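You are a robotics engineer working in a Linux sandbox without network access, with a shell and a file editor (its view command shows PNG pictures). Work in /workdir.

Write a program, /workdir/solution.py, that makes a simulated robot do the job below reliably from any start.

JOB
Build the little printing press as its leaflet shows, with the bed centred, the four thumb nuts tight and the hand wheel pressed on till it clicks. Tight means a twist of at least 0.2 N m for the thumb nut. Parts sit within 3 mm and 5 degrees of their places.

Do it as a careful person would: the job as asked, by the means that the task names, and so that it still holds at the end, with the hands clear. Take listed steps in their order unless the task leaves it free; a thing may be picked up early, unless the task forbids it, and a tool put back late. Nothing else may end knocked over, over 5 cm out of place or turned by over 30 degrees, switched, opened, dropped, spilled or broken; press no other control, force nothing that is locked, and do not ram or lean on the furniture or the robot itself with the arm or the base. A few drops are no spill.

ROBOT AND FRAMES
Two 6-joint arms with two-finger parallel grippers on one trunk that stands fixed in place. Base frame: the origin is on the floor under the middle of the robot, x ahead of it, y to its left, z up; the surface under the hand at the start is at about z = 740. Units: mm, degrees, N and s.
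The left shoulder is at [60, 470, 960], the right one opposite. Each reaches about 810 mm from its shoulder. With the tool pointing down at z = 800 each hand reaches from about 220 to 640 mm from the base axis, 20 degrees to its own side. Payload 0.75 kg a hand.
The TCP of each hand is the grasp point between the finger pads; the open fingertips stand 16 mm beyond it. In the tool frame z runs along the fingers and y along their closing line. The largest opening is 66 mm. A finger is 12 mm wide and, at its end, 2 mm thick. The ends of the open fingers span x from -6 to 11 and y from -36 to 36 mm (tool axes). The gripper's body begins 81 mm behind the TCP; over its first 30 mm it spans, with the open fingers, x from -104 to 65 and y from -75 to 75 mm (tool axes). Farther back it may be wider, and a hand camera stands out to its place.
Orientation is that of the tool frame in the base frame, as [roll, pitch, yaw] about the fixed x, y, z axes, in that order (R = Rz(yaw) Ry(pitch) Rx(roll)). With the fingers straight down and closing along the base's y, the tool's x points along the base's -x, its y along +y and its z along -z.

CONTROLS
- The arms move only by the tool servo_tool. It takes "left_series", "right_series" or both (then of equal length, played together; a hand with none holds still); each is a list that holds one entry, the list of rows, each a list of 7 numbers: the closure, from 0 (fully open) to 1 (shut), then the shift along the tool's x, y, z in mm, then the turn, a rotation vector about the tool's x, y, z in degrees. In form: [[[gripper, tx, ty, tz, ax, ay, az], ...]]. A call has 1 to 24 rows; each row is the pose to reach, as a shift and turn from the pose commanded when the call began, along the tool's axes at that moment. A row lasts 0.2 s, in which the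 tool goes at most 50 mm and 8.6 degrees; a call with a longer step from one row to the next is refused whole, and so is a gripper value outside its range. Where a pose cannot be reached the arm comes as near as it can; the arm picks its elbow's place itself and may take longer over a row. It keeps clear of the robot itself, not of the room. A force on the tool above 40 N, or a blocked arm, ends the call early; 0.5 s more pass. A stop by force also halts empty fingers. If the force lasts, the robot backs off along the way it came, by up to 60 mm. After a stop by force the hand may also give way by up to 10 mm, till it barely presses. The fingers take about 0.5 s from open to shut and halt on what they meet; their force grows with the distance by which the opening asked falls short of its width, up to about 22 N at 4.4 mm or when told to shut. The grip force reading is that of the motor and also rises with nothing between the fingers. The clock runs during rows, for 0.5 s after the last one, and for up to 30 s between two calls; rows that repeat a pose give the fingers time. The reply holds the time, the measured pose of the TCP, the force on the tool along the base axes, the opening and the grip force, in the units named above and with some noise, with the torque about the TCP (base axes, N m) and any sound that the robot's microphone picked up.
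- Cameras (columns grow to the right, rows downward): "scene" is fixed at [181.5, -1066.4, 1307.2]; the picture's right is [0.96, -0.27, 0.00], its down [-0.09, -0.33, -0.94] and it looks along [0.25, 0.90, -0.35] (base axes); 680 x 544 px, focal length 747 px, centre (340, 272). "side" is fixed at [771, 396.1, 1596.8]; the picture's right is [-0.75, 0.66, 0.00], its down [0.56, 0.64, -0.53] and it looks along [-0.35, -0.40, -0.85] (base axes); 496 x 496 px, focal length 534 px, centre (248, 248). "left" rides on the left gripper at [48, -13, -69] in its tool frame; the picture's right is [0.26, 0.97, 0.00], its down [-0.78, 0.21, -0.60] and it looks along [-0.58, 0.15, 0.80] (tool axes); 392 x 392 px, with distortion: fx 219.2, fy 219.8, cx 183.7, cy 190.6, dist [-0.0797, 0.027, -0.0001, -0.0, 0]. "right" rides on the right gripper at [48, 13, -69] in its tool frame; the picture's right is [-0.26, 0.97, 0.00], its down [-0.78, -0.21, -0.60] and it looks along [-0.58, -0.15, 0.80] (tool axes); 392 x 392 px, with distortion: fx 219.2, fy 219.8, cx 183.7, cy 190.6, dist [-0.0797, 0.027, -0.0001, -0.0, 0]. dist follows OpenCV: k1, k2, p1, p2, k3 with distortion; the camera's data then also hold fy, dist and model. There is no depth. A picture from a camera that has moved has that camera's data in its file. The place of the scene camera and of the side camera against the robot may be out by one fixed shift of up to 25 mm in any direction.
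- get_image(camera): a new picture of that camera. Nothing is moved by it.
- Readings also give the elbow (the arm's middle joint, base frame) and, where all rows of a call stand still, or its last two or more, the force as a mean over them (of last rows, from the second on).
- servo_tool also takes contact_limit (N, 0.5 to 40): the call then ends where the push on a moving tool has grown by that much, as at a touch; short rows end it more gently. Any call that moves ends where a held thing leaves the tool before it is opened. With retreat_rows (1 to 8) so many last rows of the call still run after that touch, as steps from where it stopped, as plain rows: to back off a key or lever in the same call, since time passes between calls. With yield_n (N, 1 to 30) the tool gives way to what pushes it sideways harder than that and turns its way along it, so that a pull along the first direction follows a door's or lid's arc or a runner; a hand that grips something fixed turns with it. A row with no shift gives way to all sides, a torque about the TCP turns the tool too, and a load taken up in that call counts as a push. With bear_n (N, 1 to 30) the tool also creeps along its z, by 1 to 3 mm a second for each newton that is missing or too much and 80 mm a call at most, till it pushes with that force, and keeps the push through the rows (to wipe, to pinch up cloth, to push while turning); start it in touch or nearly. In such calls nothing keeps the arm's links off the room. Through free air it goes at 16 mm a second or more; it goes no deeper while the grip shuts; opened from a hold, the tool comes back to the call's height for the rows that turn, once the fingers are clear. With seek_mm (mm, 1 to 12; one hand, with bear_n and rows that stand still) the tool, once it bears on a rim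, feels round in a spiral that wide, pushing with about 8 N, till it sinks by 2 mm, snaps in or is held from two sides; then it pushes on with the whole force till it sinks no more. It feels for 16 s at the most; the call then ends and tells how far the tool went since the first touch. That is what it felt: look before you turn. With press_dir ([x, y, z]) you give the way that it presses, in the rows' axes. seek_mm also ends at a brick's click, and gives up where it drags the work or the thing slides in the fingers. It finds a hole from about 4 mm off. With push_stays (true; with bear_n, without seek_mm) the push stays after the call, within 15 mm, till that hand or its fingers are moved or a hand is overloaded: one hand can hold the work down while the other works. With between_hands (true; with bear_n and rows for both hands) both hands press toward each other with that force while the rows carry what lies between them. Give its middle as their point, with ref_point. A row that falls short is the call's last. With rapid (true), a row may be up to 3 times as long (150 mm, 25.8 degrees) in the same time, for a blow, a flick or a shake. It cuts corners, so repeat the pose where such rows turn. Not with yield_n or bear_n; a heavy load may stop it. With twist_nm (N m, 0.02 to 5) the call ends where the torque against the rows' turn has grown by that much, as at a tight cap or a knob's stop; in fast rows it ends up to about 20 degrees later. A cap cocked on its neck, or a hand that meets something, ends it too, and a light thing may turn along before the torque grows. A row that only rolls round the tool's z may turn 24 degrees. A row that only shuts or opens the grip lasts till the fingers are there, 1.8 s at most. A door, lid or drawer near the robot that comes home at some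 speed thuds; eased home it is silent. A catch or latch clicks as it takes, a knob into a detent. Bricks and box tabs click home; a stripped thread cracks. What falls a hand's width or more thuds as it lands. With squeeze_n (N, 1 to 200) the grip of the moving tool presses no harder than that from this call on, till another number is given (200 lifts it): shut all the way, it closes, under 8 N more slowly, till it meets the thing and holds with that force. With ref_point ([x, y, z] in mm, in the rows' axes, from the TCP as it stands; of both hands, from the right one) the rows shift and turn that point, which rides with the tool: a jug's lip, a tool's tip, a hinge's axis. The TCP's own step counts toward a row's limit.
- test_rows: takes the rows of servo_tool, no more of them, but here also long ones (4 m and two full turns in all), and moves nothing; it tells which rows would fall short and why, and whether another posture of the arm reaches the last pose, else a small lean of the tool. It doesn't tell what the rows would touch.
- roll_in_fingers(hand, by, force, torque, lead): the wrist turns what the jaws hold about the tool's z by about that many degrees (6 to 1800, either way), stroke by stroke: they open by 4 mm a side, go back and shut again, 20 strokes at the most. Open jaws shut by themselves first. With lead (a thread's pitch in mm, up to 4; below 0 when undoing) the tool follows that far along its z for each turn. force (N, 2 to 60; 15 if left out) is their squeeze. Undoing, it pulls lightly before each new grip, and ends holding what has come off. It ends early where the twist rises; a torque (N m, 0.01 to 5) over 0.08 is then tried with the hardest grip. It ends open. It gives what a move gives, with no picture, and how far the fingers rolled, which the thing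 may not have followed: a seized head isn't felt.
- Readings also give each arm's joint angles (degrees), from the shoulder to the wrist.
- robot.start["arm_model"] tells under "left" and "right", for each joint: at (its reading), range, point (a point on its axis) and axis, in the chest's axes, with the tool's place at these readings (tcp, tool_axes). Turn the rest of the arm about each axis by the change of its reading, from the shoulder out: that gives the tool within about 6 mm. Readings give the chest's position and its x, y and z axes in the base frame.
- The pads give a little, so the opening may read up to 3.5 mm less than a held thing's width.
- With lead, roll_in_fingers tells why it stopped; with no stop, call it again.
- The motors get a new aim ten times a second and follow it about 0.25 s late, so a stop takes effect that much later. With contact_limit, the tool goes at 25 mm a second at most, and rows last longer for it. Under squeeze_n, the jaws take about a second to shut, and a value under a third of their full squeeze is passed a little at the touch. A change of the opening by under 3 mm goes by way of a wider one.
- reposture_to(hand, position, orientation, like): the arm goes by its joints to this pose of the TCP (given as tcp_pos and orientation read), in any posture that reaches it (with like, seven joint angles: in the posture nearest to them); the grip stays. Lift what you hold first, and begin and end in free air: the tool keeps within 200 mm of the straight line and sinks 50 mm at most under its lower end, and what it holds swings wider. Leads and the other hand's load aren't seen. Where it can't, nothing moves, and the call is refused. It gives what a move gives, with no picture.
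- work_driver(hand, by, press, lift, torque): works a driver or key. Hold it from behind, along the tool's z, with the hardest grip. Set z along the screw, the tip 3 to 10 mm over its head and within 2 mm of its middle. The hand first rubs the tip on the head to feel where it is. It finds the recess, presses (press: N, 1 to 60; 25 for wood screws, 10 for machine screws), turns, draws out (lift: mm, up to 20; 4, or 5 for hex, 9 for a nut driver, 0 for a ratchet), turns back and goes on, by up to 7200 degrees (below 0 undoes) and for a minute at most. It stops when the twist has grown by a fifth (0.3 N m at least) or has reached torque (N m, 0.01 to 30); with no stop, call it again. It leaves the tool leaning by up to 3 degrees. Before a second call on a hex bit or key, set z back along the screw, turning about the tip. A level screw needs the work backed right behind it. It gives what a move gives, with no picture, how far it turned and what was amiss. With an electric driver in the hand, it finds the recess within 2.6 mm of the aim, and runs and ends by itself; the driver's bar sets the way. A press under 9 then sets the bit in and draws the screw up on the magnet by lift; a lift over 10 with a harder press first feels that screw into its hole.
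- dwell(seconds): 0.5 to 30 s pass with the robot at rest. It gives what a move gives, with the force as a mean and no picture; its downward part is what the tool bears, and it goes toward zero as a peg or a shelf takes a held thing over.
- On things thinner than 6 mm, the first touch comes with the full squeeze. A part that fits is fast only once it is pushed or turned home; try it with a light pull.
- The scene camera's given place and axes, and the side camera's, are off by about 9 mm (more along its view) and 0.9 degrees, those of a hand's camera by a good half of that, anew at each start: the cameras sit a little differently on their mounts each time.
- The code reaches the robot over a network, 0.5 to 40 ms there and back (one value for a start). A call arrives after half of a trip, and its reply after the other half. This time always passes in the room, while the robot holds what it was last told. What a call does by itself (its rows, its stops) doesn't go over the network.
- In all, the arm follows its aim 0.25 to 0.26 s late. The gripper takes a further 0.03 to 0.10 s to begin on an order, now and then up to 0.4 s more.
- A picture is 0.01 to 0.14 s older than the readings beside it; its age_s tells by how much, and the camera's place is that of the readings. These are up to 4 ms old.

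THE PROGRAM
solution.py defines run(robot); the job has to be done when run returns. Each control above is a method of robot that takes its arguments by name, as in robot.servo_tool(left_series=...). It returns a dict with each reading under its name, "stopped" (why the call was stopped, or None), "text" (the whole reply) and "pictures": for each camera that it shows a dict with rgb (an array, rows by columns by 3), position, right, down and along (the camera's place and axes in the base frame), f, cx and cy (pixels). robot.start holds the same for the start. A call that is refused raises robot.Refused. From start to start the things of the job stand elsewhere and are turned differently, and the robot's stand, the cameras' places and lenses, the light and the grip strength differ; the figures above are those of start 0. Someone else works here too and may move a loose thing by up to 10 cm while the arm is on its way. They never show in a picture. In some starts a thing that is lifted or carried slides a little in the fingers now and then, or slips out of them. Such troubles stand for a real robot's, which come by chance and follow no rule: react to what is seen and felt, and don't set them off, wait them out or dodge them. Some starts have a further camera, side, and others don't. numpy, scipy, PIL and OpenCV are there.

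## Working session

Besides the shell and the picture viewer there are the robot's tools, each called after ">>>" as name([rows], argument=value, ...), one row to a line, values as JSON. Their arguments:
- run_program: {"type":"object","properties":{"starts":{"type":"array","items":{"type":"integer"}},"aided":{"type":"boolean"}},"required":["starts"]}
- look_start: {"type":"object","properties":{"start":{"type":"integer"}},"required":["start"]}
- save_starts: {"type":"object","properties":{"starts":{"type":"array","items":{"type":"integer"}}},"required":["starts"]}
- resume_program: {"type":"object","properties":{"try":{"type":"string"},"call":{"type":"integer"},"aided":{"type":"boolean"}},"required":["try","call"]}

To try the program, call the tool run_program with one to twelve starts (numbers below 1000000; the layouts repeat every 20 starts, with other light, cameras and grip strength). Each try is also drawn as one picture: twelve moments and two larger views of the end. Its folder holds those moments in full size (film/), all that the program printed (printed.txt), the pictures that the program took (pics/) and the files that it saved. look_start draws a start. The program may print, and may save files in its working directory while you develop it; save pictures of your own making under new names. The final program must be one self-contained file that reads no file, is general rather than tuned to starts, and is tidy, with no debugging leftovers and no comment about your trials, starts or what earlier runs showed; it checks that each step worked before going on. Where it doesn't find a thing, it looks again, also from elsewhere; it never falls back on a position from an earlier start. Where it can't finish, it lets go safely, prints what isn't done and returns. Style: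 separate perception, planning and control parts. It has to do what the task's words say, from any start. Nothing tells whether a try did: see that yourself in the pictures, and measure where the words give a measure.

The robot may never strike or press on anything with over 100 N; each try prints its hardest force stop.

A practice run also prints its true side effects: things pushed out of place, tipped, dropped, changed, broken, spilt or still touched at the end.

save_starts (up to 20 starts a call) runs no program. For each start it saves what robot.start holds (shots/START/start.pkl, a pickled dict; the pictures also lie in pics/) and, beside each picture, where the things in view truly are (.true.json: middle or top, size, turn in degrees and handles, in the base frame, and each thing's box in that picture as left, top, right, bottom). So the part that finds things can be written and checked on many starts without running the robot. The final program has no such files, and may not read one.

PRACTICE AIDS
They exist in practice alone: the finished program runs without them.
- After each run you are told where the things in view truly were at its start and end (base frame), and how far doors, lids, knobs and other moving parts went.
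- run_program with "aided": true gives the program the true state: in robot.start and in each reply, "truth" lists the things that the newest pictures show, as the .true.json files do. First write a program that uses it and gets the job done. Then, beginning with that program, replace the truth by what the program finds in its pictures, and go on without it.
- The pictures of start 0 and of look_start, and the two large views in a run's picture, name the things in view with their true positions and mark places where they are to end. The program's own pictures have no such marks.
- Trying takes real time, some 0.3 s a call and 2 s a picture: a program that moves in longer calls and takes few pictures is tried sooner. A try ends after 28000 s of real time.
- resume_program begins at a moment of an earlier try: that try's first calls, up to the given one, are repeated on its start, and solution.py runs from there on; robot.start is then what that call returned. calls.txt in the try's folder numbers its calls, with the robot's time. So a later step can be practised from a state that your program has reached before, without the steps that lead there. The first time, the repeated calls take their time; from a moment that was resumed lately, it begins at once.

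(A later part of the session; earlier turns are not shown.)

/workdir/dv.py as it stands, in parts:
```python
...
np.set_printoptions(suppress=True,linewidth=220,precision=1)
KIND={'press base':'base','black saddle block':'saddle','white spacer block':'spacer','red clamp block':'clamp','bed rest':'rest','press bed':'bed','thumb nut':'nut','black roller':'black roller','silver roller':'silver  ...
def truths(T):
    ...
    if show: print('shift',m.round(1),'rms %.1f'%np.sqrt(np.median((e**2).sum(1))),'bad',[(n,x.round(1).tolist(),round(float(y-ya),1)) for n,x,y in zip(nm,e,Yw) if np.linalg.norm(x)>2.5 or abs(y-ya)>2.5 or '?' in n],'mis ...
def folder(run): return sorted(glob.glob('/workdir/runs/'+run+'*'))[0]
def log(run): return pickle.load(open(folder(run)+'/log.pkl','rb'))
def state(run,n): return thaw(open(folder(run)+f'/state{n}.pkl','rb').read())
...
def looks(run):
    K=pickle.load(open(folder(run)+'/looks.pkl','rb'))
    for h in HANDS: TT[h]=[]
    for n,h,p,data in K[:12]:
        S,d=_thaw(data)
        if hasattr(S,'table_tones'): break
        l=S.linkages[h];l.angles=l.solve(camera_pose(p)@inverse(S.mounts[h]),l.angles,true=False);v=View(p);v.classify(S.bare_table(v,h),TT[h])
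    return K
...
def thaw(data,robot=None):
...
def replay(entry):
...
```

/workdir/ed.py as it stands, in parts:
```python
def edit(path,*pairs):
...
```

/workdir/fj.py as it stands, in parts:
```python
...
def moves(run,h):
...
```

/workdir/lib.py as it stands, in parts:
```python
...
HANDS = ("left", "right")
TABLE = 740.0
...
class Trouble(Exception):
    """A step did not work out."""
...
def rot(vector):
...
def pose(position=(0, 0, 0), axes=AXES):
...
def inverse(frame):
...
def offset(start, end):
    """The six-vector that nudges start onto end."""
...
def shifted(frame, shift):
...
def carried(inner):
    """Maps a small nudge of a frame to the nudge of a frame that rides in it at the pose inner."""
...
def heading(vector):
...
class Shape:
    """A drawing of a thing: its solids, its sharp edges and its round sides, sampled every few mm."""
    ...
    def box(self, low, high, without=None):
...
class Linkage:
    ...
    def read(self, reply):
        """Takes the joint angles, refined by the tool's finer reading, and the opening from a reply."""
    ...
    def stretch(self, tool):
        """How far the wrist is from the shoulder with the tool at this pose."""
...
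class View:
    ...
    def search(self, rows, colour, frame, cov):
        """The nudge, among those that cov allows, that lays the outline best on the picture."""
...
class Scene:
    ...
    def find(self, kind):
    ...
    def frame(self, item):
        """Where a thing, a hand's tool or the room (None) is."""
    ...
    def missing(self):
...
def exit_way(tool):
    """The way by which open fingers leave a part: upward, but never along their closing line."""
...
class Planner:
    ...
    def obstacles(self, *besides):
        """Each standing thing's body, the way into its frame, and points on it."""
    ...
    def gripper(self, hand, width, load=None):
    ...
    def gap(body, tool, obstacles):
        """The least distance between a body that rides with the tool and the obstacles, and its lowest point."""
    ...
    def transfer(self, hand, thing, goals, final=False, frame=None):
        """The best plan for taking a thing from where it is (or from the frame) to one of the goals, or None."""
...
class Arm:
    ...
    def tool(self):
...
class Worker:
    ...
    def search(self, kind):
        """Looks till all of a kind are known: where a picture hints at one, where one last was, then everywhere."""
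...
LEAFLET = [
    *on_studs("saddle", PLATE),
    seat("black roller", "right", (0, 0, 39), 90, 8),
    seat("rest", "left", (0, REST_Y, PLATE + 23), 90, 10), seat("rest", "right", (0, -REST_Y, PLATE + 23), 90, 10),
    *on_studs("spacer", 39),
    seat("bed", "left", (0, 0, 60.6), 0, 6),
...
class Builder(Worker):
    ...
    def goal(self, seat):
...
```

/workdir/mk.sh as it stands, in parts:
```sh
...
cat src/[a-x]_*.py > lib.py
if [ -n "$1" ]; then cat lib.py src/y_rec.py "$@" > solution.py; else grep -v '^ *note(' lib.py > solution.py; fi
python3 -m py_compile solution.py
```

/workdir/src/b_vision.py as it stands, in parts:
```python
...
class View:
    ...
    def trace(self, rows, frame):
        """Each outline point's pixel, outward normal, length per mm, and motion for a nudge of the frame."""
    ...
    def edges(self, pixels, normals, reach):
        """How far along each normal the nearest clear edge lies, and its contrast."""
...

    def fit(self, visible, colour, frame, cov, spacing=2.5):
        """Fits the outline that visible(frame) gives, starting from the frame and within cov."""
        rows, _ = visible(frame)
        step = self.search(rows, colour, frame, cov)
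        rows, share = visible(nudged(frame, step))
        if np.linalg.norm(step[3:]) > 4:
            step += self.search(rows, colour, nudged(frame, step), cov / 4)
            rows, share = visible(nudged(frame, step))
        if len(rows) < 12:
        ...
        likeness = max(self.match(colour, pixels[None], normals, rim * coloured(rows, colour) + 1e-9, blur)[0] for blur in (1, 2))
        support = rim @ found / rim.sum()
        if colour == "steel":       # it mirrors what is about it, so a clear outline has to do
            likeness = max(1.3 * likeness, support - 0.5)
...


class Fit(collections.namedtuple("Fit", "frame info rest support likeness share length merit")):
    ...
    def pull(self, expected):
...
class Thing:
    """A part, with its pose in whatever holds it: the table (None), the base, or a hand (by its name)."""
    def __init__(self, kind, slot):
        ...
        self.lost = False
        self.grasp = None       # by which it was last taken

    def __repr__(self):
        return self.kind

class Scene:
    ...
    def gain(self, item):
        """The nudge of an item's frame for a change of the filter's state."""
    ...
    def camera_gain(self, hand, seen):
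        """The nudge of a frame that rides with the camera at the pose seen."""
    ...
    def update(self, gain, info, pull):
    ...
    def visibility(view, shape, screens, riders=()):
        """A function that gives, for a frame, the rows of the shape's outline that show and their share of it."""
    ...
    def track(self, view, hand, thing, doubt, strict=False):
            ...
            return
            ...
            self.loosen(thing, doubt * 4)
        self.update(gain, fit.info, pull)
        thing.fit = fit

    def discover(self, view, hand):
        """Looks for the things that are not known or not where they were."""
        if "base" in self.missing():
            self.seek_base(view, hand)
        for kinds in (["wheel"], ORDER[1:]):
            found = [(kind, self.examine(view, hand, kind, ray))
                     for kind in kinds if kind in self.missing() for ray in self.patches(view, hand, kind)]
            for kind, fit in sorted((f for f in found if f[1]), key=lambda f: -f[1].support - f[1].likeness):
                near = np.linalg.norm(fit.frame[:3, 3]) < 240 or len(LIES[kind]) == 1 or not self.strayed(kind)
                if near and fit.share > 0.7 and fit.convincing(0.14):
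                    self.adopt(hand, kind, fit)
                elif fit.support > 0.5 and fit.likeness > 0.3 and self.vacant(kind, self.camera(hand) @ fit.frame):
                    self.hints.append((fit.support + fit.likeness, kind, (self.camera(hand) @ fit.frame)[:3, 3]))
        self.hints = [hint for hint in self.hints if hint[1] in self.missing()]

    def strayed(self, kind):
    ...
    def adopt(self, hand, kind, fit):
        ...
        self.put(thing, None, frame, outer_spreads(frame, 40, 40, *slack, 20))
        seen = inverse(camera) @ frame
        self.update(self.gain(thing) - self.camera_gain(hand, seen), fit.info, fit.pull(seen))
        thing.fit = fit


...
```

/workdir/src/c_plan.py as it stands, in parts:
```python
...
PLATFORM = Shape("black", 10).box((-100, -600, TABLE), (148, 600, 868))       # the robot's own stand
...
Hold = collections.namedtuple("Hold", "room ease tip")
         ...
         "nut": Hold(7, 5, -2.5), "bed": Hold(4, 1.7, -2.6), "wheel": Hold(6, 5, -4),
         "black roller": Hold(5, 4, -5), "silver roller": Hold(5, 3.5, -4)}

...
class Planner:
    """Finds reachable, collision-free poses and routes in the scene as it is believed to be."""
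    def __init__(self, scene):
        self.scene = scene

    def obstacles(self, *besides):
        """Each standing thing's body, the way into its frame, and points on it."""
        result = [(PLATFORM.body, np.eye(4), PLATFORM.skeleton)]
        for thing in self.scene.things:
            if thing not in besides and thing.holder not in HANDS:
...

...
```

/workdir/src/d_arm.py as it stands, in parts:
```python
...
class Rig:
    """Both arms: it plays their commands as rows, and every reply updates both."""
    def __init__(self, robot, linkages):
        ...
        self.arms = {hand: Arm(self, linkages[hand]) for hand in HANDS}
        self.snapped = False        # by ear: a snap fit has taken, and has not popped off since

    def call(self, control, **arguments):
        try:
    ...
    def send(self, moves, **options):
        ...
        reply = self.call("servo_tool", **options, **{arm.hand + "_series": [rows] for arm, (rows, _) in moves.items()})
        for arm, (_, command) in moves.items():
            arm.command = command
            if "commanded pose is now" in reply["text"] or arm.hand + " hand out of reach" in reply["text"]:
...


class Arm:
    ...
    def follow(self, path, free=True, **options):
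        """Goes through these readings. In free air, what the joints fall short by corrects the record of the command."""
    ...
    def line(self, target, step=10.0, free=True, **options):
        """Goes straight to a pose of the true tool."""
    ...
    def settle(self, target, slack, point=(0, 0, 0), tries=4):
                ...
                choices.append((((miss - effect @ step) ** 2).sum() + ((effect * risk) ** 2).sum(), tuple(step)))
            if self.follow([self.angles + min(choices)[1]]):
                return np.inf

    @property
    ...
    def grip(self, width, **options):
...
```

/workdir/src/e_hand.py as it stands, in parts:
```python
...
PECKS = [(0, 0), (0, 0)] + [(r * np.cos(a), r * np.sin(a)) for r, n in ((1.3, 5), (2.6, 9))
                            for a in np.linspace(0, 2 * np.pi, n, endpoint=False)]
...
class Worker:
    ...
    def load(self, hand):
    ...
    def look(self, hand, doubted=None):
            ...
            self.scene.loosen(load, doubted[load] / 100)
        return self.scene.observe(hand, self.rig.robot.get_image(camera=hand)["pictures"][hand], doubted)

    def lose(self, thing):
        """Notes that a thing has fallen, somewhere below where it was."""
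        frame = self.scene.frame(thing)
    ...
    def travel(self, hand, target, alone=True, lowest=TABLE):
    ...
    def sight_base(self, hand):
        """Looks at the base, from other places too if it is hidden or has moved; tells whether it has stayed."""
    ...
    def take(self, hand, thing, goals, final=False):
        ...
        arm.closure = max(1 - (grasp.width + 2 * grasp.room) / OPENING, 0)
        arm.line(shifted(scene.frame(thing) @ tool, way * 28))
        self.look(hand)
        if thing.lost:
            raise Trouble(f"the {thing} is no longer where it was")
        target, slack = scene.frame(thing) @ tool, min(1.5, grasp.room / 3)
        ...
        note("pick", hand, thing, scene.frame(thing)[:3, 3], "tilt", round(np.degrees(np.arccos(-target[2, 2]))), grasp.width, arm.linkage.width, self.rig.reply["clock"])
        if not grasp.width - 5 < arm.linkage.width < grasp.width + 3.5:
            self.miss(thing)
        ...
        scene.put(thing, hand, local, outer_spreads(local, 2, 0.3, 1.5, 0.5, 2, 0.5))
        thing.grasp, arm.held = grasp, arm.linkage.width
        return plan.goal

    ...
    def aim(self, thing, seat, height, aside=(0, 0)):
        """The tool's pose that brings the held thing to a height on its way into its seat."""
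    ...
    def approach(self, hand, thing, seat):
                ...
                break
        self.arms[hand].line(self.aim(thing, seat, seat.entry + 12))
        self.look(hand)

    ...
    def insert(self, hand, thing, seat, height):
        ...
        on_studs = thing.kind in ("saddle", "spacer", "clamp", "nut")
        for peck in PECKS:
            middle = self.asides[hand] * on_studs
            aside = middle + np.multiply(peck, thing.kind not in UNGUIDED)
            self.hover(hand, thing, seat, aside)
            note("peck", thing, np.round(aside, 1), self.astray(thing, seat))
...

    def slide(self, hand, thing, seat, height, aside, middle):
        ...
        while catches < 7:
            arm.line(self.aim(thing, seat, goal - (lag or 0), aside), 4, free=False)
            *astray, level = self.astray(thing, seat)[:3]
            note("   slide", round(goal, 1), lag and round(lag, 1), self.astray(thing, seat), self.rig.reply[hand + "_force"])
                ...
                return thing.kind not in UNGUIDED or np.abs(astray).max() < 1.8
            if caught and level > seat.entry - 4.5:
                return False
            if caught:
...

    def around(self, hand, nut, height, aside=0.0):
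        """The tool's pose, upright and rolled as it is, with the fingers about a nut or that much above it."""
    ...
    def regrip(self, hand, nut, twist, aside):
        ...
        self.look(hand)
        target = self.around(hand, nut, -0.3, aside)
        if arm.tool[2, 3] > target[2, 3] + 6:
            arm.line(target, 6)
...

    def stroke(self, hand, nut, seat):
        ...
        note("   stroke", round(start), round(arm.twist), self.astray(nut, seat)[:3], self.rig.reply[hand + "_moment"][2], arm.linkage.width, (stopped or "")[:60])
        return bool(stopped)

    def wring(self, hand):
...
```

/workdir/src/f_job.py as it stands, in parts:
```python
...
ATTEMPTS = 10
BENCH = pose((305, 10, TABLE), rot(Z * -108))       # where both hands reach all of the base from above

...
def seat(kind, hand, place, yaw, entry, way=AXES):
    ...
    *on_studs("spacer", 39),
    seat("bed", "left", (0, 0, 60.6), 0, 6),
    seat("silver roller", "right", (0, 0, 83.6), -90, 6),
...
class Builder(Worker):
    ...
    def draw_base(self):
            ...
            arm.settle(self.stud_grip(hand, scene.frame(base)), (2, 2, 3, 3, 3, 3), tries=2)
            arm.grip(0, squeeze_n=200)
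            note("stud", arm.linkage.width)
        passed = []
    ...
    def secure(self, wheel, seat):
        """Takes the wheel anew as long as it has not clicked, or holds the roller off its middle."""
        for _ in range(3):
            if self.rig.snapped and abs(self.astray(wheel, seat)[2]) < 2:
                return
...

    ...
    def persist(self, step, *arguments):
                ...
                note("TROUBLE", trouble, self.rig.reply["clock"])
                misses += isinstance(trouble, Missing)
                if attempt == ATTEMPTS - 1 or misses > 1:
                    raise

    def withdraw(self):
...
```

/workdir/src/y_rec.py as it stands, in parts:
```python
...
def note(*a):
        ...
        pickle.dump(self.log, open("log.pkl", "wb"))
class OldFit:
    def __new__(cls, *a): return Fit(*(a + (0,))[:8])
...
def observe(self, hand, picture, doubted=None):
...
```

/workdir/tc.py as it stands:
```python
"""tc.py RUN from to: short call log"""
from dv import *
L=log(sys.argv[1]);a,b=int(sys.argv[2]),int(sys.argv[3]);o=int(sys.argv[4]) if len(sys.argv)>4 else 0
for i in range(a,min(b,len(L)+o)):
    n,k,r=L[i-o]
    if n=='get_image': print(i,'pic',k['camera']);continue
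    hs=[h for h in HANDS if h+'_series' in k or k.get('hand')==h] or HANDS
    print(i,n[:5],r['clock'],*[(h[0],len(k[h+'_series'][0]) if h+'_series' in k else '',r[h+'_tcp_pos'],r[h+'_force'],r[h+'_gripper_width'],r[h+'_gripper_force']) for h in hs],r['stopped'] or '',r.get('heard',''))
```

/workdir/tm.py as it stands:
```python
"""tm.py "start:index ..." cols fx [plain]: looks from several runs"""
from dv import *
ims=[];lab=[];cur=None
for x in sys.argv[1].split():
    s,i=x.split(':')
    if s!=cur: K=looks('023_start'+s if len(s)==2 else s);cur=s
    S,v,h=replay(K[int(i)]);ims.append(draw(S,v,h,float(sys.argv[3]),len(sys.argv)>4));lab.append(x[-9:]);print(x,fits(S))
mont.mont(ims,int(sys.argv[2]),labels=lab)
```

```bash
cd /workdir; sed -i "s/K=looks('023_start'+s if len(s)==2 else s)/K=looks('*_start'+s+'\/' if s.isdigit() else s)/" tm.py; sed -i "s#def folder(run): return sorted(glob.glob('/workdir/runs/'+run+'\*'))\[0\]#def folder(run): return sorted(glob.glob('/workdir/runs/'+run+('' if run.endswith('/') else '*')))[0]#" dv.py; python tm.py "75:126 75:127 75:128 77:82 77:83 77:84" 3 1.3; python tc.py 024_start74 364 384 | cut -c1-150;  python tc.py 024_start69 666 678 | cut -c1-150
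```

```text
75:126 silver:0.83/0.36
75:127 
75:128 base:1.00/0.87 spacer*:0.95/0.47 bed*:0.99/0.36 rest*:0.98/0.64 silver*:0.90/0.44
77:82 nut:0.86/0.66 silver:0.82/0.32
77:83 
77:84 base:1.00/0.77 nut:0.93/0.79 rest*:0.89/0.70 spacer*:0.78/0.37 bed*:1.00/0.38 black *:0.71/0.34 silver*:0.83/0.43
364 pic left
365 servo 507.6 ('l', 13, [220.4, 367.8, 979.9], [4.3, -4.0, 3.0], 61.4, 0.1)  
366 servo 512.2 ('r', 20, [644.3, -153.6, 816.0], [-17.1, -7.9, 4.5], 65.6, 0.1)  
367 pic right
368 servo 513.7 ('r', 3, [657.1, -150.7, 797.0], [-19.0, -9.7, 4.2], 41.6, 0.1)  
369 pic right
370 servo 515.0 ('r', 1, [658.1, -147.6, 797.8], [-16.7, -8.2, 3.8], 41.6, 0.1)  
371 servo 516.7 ('r', 6, [670.9, -149.7, 777.9], [-28.5, -14.6, 11.6], 42.6, 2.7)  
372 servo 517.7 ('r', 1, [671.8, -149.2, 778.7], [0.9, 0.0, 6.6], 43.2, 0.9) stopped in row 1 (right hand): the force on the tool passed its limit at 
373 servo 518.6 ('r', 1, [672.2, -149.0, 779.1], [13.1, 5.7, -0.4], 54.8, 0.1)  
374 servo 520.2 ('r', 5, [646.4, -149.5, 820.9], [23.4, 12.7, -6.0], 54.8, 0.1)  
375 servo 521.9 ('r', 3, [642.4, -149.0, 821.4], [23.4, 12.7, -6.4], 66.0, 0.1)  
376 pic right
377 servo 523.5 ('r', 3, [656.2, -148.9, 800.2], [-20.0, -10.6, 2.1], 42.1, 0.0)  
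378 pic right
379 servo 525.7 ('r', 6, [670.1, -148.3, 777.9], [-25.9, -13.1, 6.1], 42.6, 0.9)  
380 servo 526.4 ('r', 1, [670.4, -148.2, 777.9], [-14.6, -6.5, 9.6], 42.8, 2.2)  
381 servo 527.1 ('r', 1, [670.6, -148.2, 777.9], [-3.6, -0.7, 9.6], 43.0, 2.9)  
382 servo 528.1 ('r', 1, [670.2, -145.5, 776.8], [-24.5, -12.8, 6.1], 30.8, 28.6)  
383 servo 529.4 ('r', 4, [668.7, -152.5, 797.3], [18.8, 8.9, -11.3], 30.8, 28.4)  
666 pic right
667 servo 939.3 ('r', 2, [656.8, -163.0, 790.8], [-20.0, -9.1, 3.3], 37.1, 0.0)  
668 pic right
669 servo 940.5 ('r', 1, [661.2, -159.5, 794.0], [-8.3, -3.8, 3.3], 37.1, 0.1)  
670 servo 941.2 ('r', 1, [659.9, -159.5, 793.1], [-13.2, -6.1, 3.2], 37.1, 0.2)  
671 servo 942.0 ('r', 1, [659.0, -160.6, 792.2], [-7.7, -3.4, 1.5], 37.1, 0.1)  
672 servo 943.7 ('r', 6, [670.5, -160.3, 771.9], [-27.1, -13.5, 8.6], 38.3, 2.0)  
673 servo 944.5 ('r', 1, [671.3, -160.4, 771.8], [-31.2, -15.4, 14.5], 39.1, 4.0)  
674 servo 945.2 ('r', 1, [671.6, -160.4, 771.9], [-19.7, -10.2, 17.2], 40.0, 6.2)  
675 servo 946.0 ('r', 1, [669.0, -160.7, 770.3], [-7.8, -4.0, 1.0], 37.0, 0.1) stopped in row 1 (right hand): the force on the tool passed its limit a
676 servo 946.7 ('r', 1, [671.0, -160.6, 772.3], [1.3, 0.0, 0.7], 48.5, 0.1)  
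677 servo 948.3 ('r', 5, [647.2, -160.8, 816.5], [22.2, 11.5, -5.8], 48.9, 0.0)  
```

View /workdir/v/a.png

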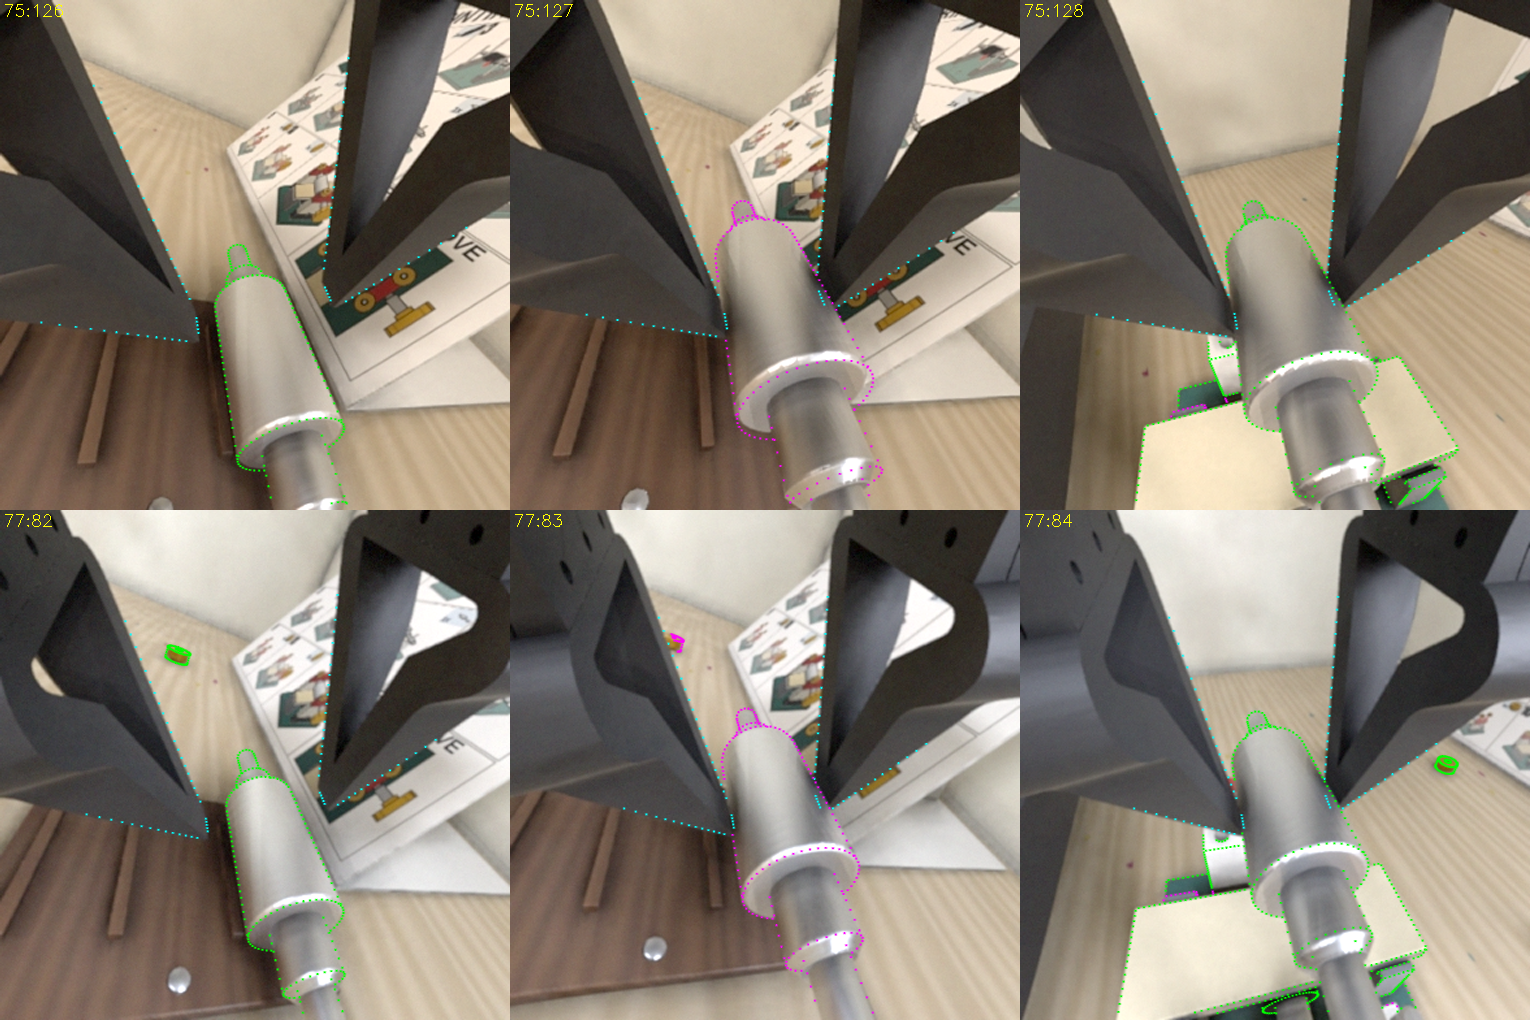

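```bash
cd /workdir; cat > z.py <<'E'
import dv
from dv import *
for s in ('75','68','72'):
  n=int(re.search(r'== 1 saddle call (\d+)',open(f'runs/024_start{s}/notes.txt').read())[1])
  b=state('024_start'+s,n);S=b.scene;t=S.find('black roller')[0];t.lost=False
  print(s,S.frame(b.base)[:3,3],heading(S.frame(b.base)[:3,0]))
  for px,pz in ((148,868),(156,876),(164,882),(172,888)):
    dv.PLATFORM=Shape("black", 10).box((-100, -600, TABLE), (px, 600, pz))
    p=b.planner.transfer('right',t,[b.goal(LEAFLET[2])],True)
    if p is None: print(px,None);continue
    T=p.goal@p.grasp.tool;T0=S.frame(t)@p.turn@p.grasp.tool
    body=b.planner.gripper('right',40);ob=b.planner.obstacles(t)
    print('  ',px,'cost %.1f'%p.cost,'z',T[:3,2].round(2).tolist(),'shift',p.grasp.tool[1,3].round(),'pick z',T0[:3,2].round(2).tolist(),'gap plat',[round(b.planner.gap(body,shifted(T,exit_way(T)*r),ob[:1])[0]) for r in (0,15,35)],'rest',[round(b.planner.gap(body,shifted(T,exit_way(T)*r),ob[1:])[0]) for r in (0,15,35)],'stretch',S.linkages['right'].stretch(T).round())
E
python z.py
```

```text
75 [316.6   9.8 740.1] -102.41115559189537
   148 cost 8.2 z [0.57, -0.13, -0.81] shift -5.0 pick z [0.4, 0.01, -0.92] gap plat [18, 8, 8] rest [7, 12, 23] stretch 520.0
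   156 cost 9.8 z [-0.2, 0.04, -0.98] shift 17.0 pick z [0.5, 0.02, -0.87] gap plat [30, 30, 30] rest [5, 5, 11] stretch 574.0
   164 cost 9.8 z [-0.2, 0.04, -0.98] shift 17.0 pick z [0.5, 0.02, -0.87] gap plat [30, 30, 30] rest [5, 5, 11] stretch 574.0
   172 cost 9.8 z [-0.2, 0.04, -0.98] shift 17.0 pick z [0.5, 0.02, -0.87] gap plat [30, 30, 30] rest [5, 5, 11] stretch 574.0
68 [320.4  12.5 740. ] -100.55690323501436
   148 cost 7.2 z [0.58, -0.11, -0.81] shift -5.0 pick z [0.41, 0.01, -0.91] gap plat [22, 10, 9] rest [7, 12, 23] stretch 519.0
   156 cost 9.3 z [-0.2, 0.04, -0.98] shift 17.0 pick z [0.5, 0.01, -0.87] gap plat [30, 30, 30] rest [5, 5, 11] stretch 580.0
   164 cost 9.3 z [-0.2, 0.04, -0.98] shift 17.0 pick z [0.5, 0.01, -0.87] gap plat [30, 30, 30] rest [5, 5, 11] stretch 580.0
   172 cost 9.3 z [-0.2, 0.04, -0.98] shift 17.0 pick z [0.5, 0.01, -0.87] gap plat [30, 30, 30] rest [5, 5, 11] stretch 580.0
72 [321.3  13.5 740.3] -99.25553120278148
   148 cost 6.9 z [0.58, -0.09, -0.81] shift -5.0 pick z [0.41, 0.0, -0.91] gap plat [23, 11, 10] rest [7, 12, 23] stretch 517.0
   156 cost 9.3 z [-0.2, 0.03, -0.98] shift 17.0 pick z [0.5, 0.0, -0.87] gap plat [30, 30, 30] rest [5, 5, 11] stretch 582.0
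   164 cost 9.3 z [-0.2, 0.03, -0.98] shift 17.0 pick z [0.5, 0.0, -0.87] gap plat [30, 30, 30] rest [5, 5, 11] stretch 582.0
   172 cost 9.3 z [-0.2, 0.03, -0.98] shift 17.0 pick z [0.5, 0.0, -0.87] gap plat [30, 30, 30] rest [5, 5, 11] stretch 582.0
```

```bash
cd /workdir; cat ed.py; cat > e_.py <<'E'
from ed import edit
edit('src/b_vision.py',
('''        support = rim @ found / rim.sum()
''','''        endwise = rim * slopes[:, 1] ** 2 / (motion[:, :, 1] ** 2).sum(1)       # long edges alone fit anywhere along y
        support = min(rim @ found / rim.sum(), endwise @ found / endwise.sum() + 0.3 if endwise.sum() > 3 else 1)
'''),
('''    def fit(self, visible, colour, frame, cov, spacing=2.5):''','''    def bears_out(self, rows, frame):
        """How much of these lines the picture shows, less what it does not."""
        if not len(rows):
            return 0.0
        pixels, normals, lengths, _ = self.trace(rows, frame)
        gaps, contrast = self.edges(pixels, normals, 2)
        return rows[:, 9] * np.minimum(0.6 * lengths, 1.5) @ np.where((np.abs(gaps) < 1.1) & (contrast > 0.025), 1, -1)

    def fit(self, visible, colour, frame, cov, spacing=2.5):'''),
('''        self.grasp = None       # by which it was last taken
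''','''        self.grasp = None       # by which it was last taken
        self.unseen = 0         # in how many pictures running it did not show as it is held
        self.faith = None       # how well pictures bear out which way up it is, once that has been in doubt
'''),
('''        self.update(gain, fit.info, pull)
        thing.fit = fit

''','''        self.update(gain, fit.info, pull)
        thing.fit = fit
        if thing.faith is not None and thing.holder is None and distance < 200 and fit.share > 0.5:
            self.weigh_groove(view, thing, screens)

    def weigh_groove(self, view, block, screens):
        """A block has the same outline either way up; this turns it over if its groove shows on the other side."""
        over, visible = pose(axes=rot(Y * 180)), self.visibility(view, block.shape, screens)
        for frame, sign in ((block.fit.frame, 1), (block.fit.frame @ over, -1)):
            rows, _ = visible(frame)
            block.faith += sign * view.bears_out(rows[np.abs(rows[:, 1]) < 7.6], frame)
        if block.faith < -6:
            self.cov[block.slot] = carried(over) @ self.cov[block.slot]
            self.cov[:, block.slot] = self.cov[:, block.slot] @ carried(over).T
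            block.local, block.faith = block.local @ over, -block.faith
        block.faith = min(block.faith, 20)

'''),
('''        seen = inverse(camera) @ frame
        self.update(self.gain(thing) - self.camera_gain(hand, seen), fit.info, fit.pull(seen))
        thing.fit = fit
''','''        seen = inverse(camera) @ frame
        self.update(self.gain(thing) - self.camera_gain(hand, seen), fit.info, fit.pull(seen))
        thing.fit, thing.faith = fit, 0 if strayed and kind in ("saddle", "clamp") else None
'''),
)
edit('src/c_plan.py',
('''"black roller": Hold(5, 4, -5), "silver roller": Hold(5, 3.5, -4)}''','''"black roller": Hold(5, 4, -3.5), "silver roller": Hold(5, 3.5, -2.5)}'''),
('''        self.scene = scene

''','''        self.scene = scene
        self.berth = 0.0        # how much farther than drawn the hands are to keep from the robot's own stand

'''),
('''        result = [(PLATFORM.body, np.eye(4), PLATFORM.skeleton)]
''','''        result = [(PLATFORM.body, pose(-self.berth * (X + Z)), PLATFORM.skeleton + self.berth * (X + Z))]
'''),
)
edit('src/d_arm.py',
('''has not popped off since
''','''has not popped off since
        self.hemmed = False         # a move has fallen short, to keep clear of the robot's body
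'''),
('''        for arm, (_, command) in moves.items():
''','''        self.hemmed |= "meet the robot's body" in reply["text"]
        for arm, (_, command) in moves.items():
'''),
('''            if self.follow([self.angles + min(choices)[1]]):
                return np.inf
''','''            self.follow([self.angles + min(choices)[1]])
'''),
)
edit('src/e_hand.py',
('''        return self.scene.observe(hand, self.rig.robot.get_image(camera=hand)["pictures"][hand], doubted)
''','''        self.scene.observe(hand, self.rig.robot.get_image(camera=hand)["pictures"][hand], doubted)
        if load:
            load.unseen = 0 if load.fit else load.unseen + 1
'''),
('''        arm.line(shifted(scene.frame(thing) @ tool, way * 28))
        self.look(hand)
        if thing.lost:
''','''        expected = scene.frame(thing)
        arm.line(shifted(expected @ tool, way * 28))
        self.look(hand)
        if thing.lost or np.abs(offset(expected, scene.frame(thing))).max() > 12:
'''),
('''        arm.grip(0, squeeze_n=200)
        note("pick"''','''        if arm.grip(0, squeeze_n=200):
            arm.grip(0)
        note("pick"'''),
('''grasp.width + 3.5:''','''grasp.width + (6 if "roller" in thing.kind else 3.5):'''),
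('''        thing.grasp, arm.held = grasp, arm.linkage.width
''','''        thing.grasp, thing.unseen, arm.held = grasp, 0, min(arm.linkage.width, grasp.width)
'''),
(('''        for _ in range(3):
            self.travel(hand, shifted(self.aim''','''        self.arms[hand].line(self.aim(thing, seat, seat.entry + 12))'''),
'''        for attempt in range(3):
            self.travel(hand, shifted(self.aim(thing, seat, seat.entry + 12), Z * seat.drop))
            if attempt == 2 or self.sight_base(hand):
                break
'''),
('''        for peck in PECKS:
            middle''','''        for peck in PECKS:
            if thing.unseen > 1:
                raise Trouble(f"the {thing} has shifted in the fingers")
            middle'''),
('''            arm.line(self.aim(thing, seat, goal - (lag or 0), aside), 4, free=False)
''','''            stopped = arm.line(self.aim(thing, seat, goal - (lag or 0), aside), 4, free=False)
'''),
('''            if caught and level > seat.entry - 4.5:
''','''            if stopped == "out of reach":
                raise Trouble(f"the {hand} arm cannot bring the {thing} to its place")
            if caught and level > seat.entry - 4.5:
'''),
('''self.around(hand, nut, -0.3, aside)''','''self.around(hand, nut, -1.2, aside)'''),
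('''        if arm.tool[2, 3] > target[2, 3] + 6:''','''        if arm.tool[2, 3] > target[2, 3] + 4:'''),
('''        return bool(stopped)
''','''        if arm.linkage.width < 21:
            raise Trouble("the fingers slid off the nut")
        return bool(stopped)
'''),
)
edit('src/f_job.py',
('''BENCH = pose((305, 10''','''BENCH = pose((312, 10'''),
('''(0, 0, 60.6)''','''(0, 0.7, 60.6)'''),
('''                misses += isinstance(trouble, Missing)
''','''                misses += isinstance(trouble, Missing)
                self.planner.berth += 6 * self.rig.hemmed
                self.rig.hemmed = False
'''),
)
edit('src/y_rec.py',
('''class OldFit:''','''Thing.unseen, Thing.faith, Planner.berth, Rig.hemmed = 0, None, 0.0, False
class OldFit:'''))
E
python e_.py && ./mk.sh t1.py && sed -n '/def approach/,/def hover/p' src/e_hand.py; grep -n "self.look(" src/*.py | grep "=" | grep -v "^.*for\b"
```

```text
def edit(path,*pairs):
    s=open(path).read()
    for a,b in pairs:
        if isinstance(a,tuple):
            i=s.index(a[0]);j=s.index(a[1],i) if a[1] else len(s);s=s[:i]+b+s[j:]
        else:
            assert a in s,(path,a)
            s=s.replace(a,b,1)
    open(path,'w').write(s)
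    def approach(self, hand, thing, seat):
        """Brings the held thing to the start of its way in, with the base in sight."""
        for attempt in range(3):
            self.travel(hand, shifted(self.aim(thing, seat, seat.entry + 12), Z * seat.drop))
            if attempt == 2 or self.sight_base(hand):
                break
        self.arms[hand].line(self.aim(thing, seat, seat.entry + 12))
        self.look(hand)

    def hover(self, hand, thing, seat, aside):
```

```bash
cd /workdir; cat > tv.py <<'E'
"""tv.py RUNS: the survey, redone with the current lib"""
from dv import *
for run in sorted(sum((glob.glob('runs/'+p+'*') for p in sys.argv[1:]),[])):
    K=pickle.load(open(run+'/looks.pkl','rb'))[:13];S,_=thaw(K[0][3]);t0=time.time();L=pickle.load(open(run+'/log.pkl','rb'))
    for n,h,p,d in K[:12]:
        for k in S.linkages.values(): k.read(L[n-1][2])
        S.observe(h,p)
    S1,_=thaw(K[12][3])
    diff=[(t,S.frame(t)[:2,3].round()) for t in S.things if min([np.linalg.norm(S.frame(t)[:3,3]-S1.frame(u)[:3,3]) for u in S1.find(t.kind)]+[99])>4]
    print(run[5:],'%.0fs'%(time.time()-t0),'missing',S.missing(),'was',S1.missing(),[t for t in S.things if t.lost],'hints',[(k,p[:2].round()) for _,k,p in S.hints][:5],'odd',[(t,t.local[:3,3].round()) for t in S.things if t.local[2,2]<.99],'diff',diff,flush=True)
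E
OMP_NUM_THREADS=1 python tv.py 023 > /tmp/o1 2>&1 & OMP_NUM_THREADS=1 python tv.py 024 > /tmp/o2 2>&1; wait; cat /tmp/o1 /tmp/o2
```

```text
023_start60 16s missing [] was ['spacer'] [] hints [] odd [] diff [(spacer, array([ 413., -161.]))]
023_start61 18s missing ['silver roller'] was ['silver roller'] [] hints [('silver roller', array([692., 339.])), ('silver roller', array([699., 206.])), ('silver roller', array([423., 222.])), ('silver roller', array([ 684., -161.]))] odd [] diff [(rest, array([ 478., -322.]))]
023_start62 16s missing ['silver roller'] was ['silver roller'] [] hints [('silver roller', array([706.,  32.])), ('silver roller', array([703.,  21.])), ('silver roller', array([ 677., -155.])), ('silver roller', array([ 676., -154.]))] odd [] diff []
023_start63 19s missing ['saddle'] was ['saddle'] [] hints [('saddle', array([364., -59.])), ('saddle', array([373., -55.])), ('saddle', array([373., -55.])), ('saddle', array([375., -54.]))] odd [] diff []
023_start64 16s missing [] was [] [] hints [] odd [] diff [(black roller, array([ 620., -150.]))]
023_start65 16s missing [] was [] [] hints [] odd [] diff [(nut, array([538., 175.])), (silver roller, array([ 681., -156.]))]
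023_start66 14s missing [] was [] [] hints [] odd [] diff []
023_start67 17s missing ['spacer'] was ['spacer'] [] hints [('spacer', array([359., -13.])), ('spacer', array([354.,  -8.])), ('spacer', array([ 598., -211.])), ('spacer', array([354.,  -9.])), ('spacer', array([686., -14.]))] odd [] diff []
024_start68 17s missing [] was [] [] hints [] odd [] diff []
024_start69 17s missing ['spacer', 'saddle'] was ['spacer', 'saddle'] [] hints [('saddle', array([416.,  53.])), ('saddle', array([416.,  53.])), ('spacer', array([394., -17.])), ('spacer', array([394., -17.])), ('spacer', array([685., 171.]))] odd [] diff []
024_start70 16s missing ['silver roller'] was ['silver roller'] [] hints [('silver roller', array([ 695., -142.])), ('silver roller', array([ 689., -140.]))] odd [] diff []
024_start71 16s missing ['saddle'] was ['saddle'] [] hints [('saddle', array([341.,  -4.])), ('saddle', array([341.,  -4.])), ('saddle', array([360.,   2.])), ('saddle', array([353.,  -6.]))] odd [] diff []
024_start72 17s missing [] was [] [] hints [] odd [] diff []
024_start73 15s missing [] was [] [] hints [] odd [] diff [(bed, array([618., 269.]))]
024_start74 16s missing [] was [] [] hints [] odd [] diff []
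024_start75 16s missing [] was [] [] hints [] odd [] diff []
024_start76 17s missing [] was [] [] hints [] odd [] diff []
024_start77 15s missing [] was [] [] hints [] odd [] diff []
```

```bash
cd /workdir; cat > reg.py <<'E'
"""reg.py "runs" stride: which fits does the current lib lose or gain against the recorded ones"""
from dv import *
import collections
C=collections.Counter();st=int(sys.argv[2])
for run in sys.argv[1].split():
    K=looks(run);out=[]
    for j in range(12,len(K)-1,st):
        S1,_=thaw(K[j+1][3]);S0,_=thaw(K[j][3]);S,v,h=replay(K[j])
        for t,t0,t1 in zip(S.things,S0.things,S1.things):
            k=(t.kind,'hand' if t0.holder in HANDS else 'base' if t0.holder else 'loose')
            C[k+('n',)]+=t1.fit is not None
            if t1.fit is not None and t.fit is None: C[k+('lost',)]+=1;out.append((j,*k,round(np.linalg.norm(t1.fit.frame[:3,3])),'LOST'*t.lost))
            if t1.fit is None and t.fit is not None: C[k+('gain',)]+=1
    print(run,[o for o in out if o[3]<200 or o[4]],flush=True)
print({k[:2]:(C[k],C[k[:2]+('lost',)],C[k[:2]+('gain',)]) for k in sorted(C) if k[2]=='n' and C[k[:2]+('lost',)]+C[k[:2]+('gain',)]})
E
(OMP_NUM_THREADS=1 python reg.py "024_start68 024_start73 024_start75" 2 > /tmp/o1 2>&1 & OMP_NUM_THREADS=1 python reg.py "024_start70 024_start72 024_start77" 2 > /tmp/o2 2>&1; wait; cat /tmp/o1 /tmp/o2)
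```

```text
024_start68 [(162, 'clamp', 'base', 166, '')]
024_start73 [(28, 'bed', 'loose', 119, ''), (86, 'bed', 'hand', 98, ''), (106, 'bed', 'base', 183, ''), (112, 'bed', 'base', 183, ''), (124, 'bed', 'base', 193, '')]
024_start75 []
{('bed', 'base'): (53, 6, 0), ('bed', 'hand'): (5, 1, 0), ('bed', 'loose'): (41, 5, 1), ('clamp', 'base'): (97, 1, 0), ('saddle', 'base'): (81, 3, 0)}
024_start70 []
024_start72 [(56, 'saddle', 'base', 124, '')]
024_start77 [(128, 'saddle', 'base', 195, ''), (130, 'saddle', 'base', 195, ''), (132, 'saddle', 'base', 194, '')]
{('saddle', 'base'): (84, 4, 0)}
```

```bash
cd /workdir; grep -n "weigh_groove\|berth\|unseen" src/*.py | head -20; python3 -m py_compile solution.py && echo compiled
```

```text
src/b_vision.py:262:        self.unseen = 0         # in how many pictures running it did not show as it is held
src/b_vision.py:473:            self.weigh_groove(view, thing, screens)
src/b_vision.py:475:    def weigh_groove(self, view, block, screens):
src/c_plan.py:67:        self.berth = 0.0        # how much farther than drawn the hands are to keep from the robot's own stand
src/c_plan.py:71:        result = [(PLATFORM.body, pose(-self.berth * (X + Z)), PLATFORM.skeleton + self.berth * (X + Z))]
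src/e_hand.py:58:            load.unseen = 0 if load.fit else load.unseen + 1
src/e_hand.py:178:        thing.grasp, thing.unseen, arm.held = grasp, 0, min(arm.linkage.width, grasp.width)
src/e_hand.py:254:            if thing.unseen > 1:
src/f_job.py:316:                self.planner.berth += 6 * self.rig.hemmed
src/y_rec.py:25:Thing.unseen, Thing.faith, Planner.berth, Rig.hemmed = 0, None, 0.0, False
compiled
```

```bash
cd /workdir; cat > z.py <<'E'
from dv import *
K=looks('024_start71')
faith={}
for i,e in enumerate(K[:90]):
    S,d=thaw(e[3]);h=e[1]
    loose=[t for t in S.find('saddle') if t.holder is None]
    if not loose or i<14: continue
    for t in loose: t.faith=0
    up={id(t):t.local[2,2] for t in loose}
    S.observe(h,e[2],d)
    out=[(t.local[:3,3].round().tolist(),'up was %.1f now %.1f'%(up[id(t)],t.local[2,2]),t.faith and round(t.faith,1),round(np.linalg.norm(t.fit.frame[:3,3]))) for t in loose if t.fit and np.linalg.norm(t.fit.frame[:3,3])<210]
    if out: print(i,e[0],h,out)
E
python z.py; head -30 runs/024_start71/notes.txt | cut -c1-130
```

```text
14 33 left [([422.0, 189.0, 752.0], 'up was 1.0 now 1.0', 0, 182)]
15 37 left [([422.0, 189.0, 752.0], 'up was 1.0 now 1.0', 0, 184)]
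18 47 right [([354.0, -5.0, 752.0], 'up was 1.0 now 1.0', np.float64(10.4), 138)]
19 49 right [([354.0, -5.0, 752.0], 'up was 1.0 now 1.0', np.float64(12.1), 120)]
20 58 right [([358.0, -6.0, 752.0], 'up was 1.0 now -1.0', 0, 190)]
21 60 right [([358.0, -6.0, 752.0], 'up was -1.0 now 1.0', np.float64(9.5), 129)]
22 62 right [([357.0, -6.0, 752.0], 'up was -1.0 now 1.0', np.float64(13.6), 110)]
25 74 right [([275.0, -229.0, 780.0], 'up was 0.0 now 0.0', np.float64(-4.1), 133)]
30 100 left [([423.0, 190.0, 752.0], 'up was 1.0 now 1.0', np.float64(16.6), 171)]
31 102 left [([423.0, 190.0, 752.0], 'up was 1.0 now 1.0', np.float64(7.8), 139)]
32 104 left [([423.0, 190.0, 752.0], 'up was 1.0 now 1.0', np.float64(19.8), 113)]
34 115 left [([414.0, 196.0, 752.0], 'up was 1.0 now 1.0', 0, 174)]
35 117 left [([414.0, 196.0, 752.0], 'up was 1.0 now 1.0', np.float64(10.3), 141)]
36 119 left [([414.0, 196.0, 752.0], 'up was 1.0 now 1.0', 20, 112)]
41 147 right [([276.0, -228.0, 780.0], 'up was 0.0 now -0.0', np.float64(16.2), 148)]
42 149 right [([276.0, -228.0, 780.0], 'up was 0.0 now -0.0', np.float64(12.1), 121)]
45 162 right [([323.0, -257.0, 752.0], 'up was 1.0 now -1.0', 20, 120)]
46 164 right [([322.0, -257.0, 752.0], 'up was 1.0 now -1.0', np.float64(13.5), 146)]
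47 166 right [([321.0, -257.0, 752.0], 'up was 1.0 now -1.0', np.float64(19.5), 122)]
== survey call 28 clock 46.1 real 88
pick left spacer [348.  128.7 762.6] tilt 0 20 19.6 58.8
pick right saddle [354.2  -4.9 752.2] tilt 0 20 19.4 81.9
TROUBLE a part slipped out of the fingers 83.3
DROPPED saddle [354.3  -4.  786.3]
pick right saddle [357.5  -6.5 751.9] tilt 40 20 19.2 103.2
stud 7.8
stud 7.5
drag None [453.2  20.6 740. ] -90.38682842679597 [459.2  20.5 740. ] -86.49685898541036 [427.5  80.5 798.3] [435.1 -43.  802. ] [7
drag None [351.3  13.1 740. ] -101.5490576956231 [362.5  13.5 740. ] -94.96849623576814 [340.1  78.4 798.7] [329.2 -46.5 802.1] [7
drag None [305.  10. 740.] -107.99999999999999 [322.2  12.  740. ] -97.39567605829366 [302.5  78.1 798.7] [286.3 -46.8 802.3] [7.7
== base call 100 clock 173.1 real 276
pick left saddle [423.2 189.6 751.6] tilt 0 20 19.2 182.6
TROUBLE a part slipped out of the fingers 185.7
DROPPED saddle [423.6 189.6 785.4]
pick left saddle [413.9 195.8 751.8] tilt 0 20 19.3 205.3
peck saddle [0. 0.] [  0.4  -0.8 110.4  -0.1  -0.1  -0.2]
   slide 105.5 None [ -0.3  -0.7 106.4   0.2  -0.3  -0. ] [0.0, -1.2, 3.2]
   slide 101.9 0.9 [  0.3   0.2 102.5   0.1  -0.3  -0.1] [-4.6, 6.7, 1.6]
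   slide 98.0 1.5 [-0.9  0.3 98.   0.1 -0.1 -0.1] [0.1, -0.8, 4.3]
   slide 85.5 1.5 [-0.1  0.4 84.5  0.2 -0.1 -0.1] [0.6, -0.1, 4.7]
   slide 64.5 0.5 [ 0.2 -0.2 64.7  0.2 -0.1  0.1] [0.7, -1.4, 3.3]
   slide 44.7 0.7 [-0.1 -0.2 45.1  0.3  0.  -0.1] [0.6, -0.2, 5.6]
   slide 25.1 1.1 [ 0.1  0.2 24.9  0.3 -0.1  0.1] [0.1, -0.9, 3.7]
   slide 4.9 0.9 [-0.9 -0.   2.9 -0.2 -0.1  0.1] [-3.0, 5.8, 2.9]
seated saddle [-0.4 -0.2 -0.3  0.  -0.5  0.2] [97.1 56.3 72.9] 231.2
== 0 saddle call 144 clock 231.2 real 364
pick right saddle [ 276.2 -227.9  780. ] tilt 50 20 19.2 245.7
pick right saddle [ 321.4 -257.4  752.3] tilt 0 20 19.1 271.9
peck saddle [0. 0.] [ -0.1   0.2 110.5   0.1   0.2   0.1]
```

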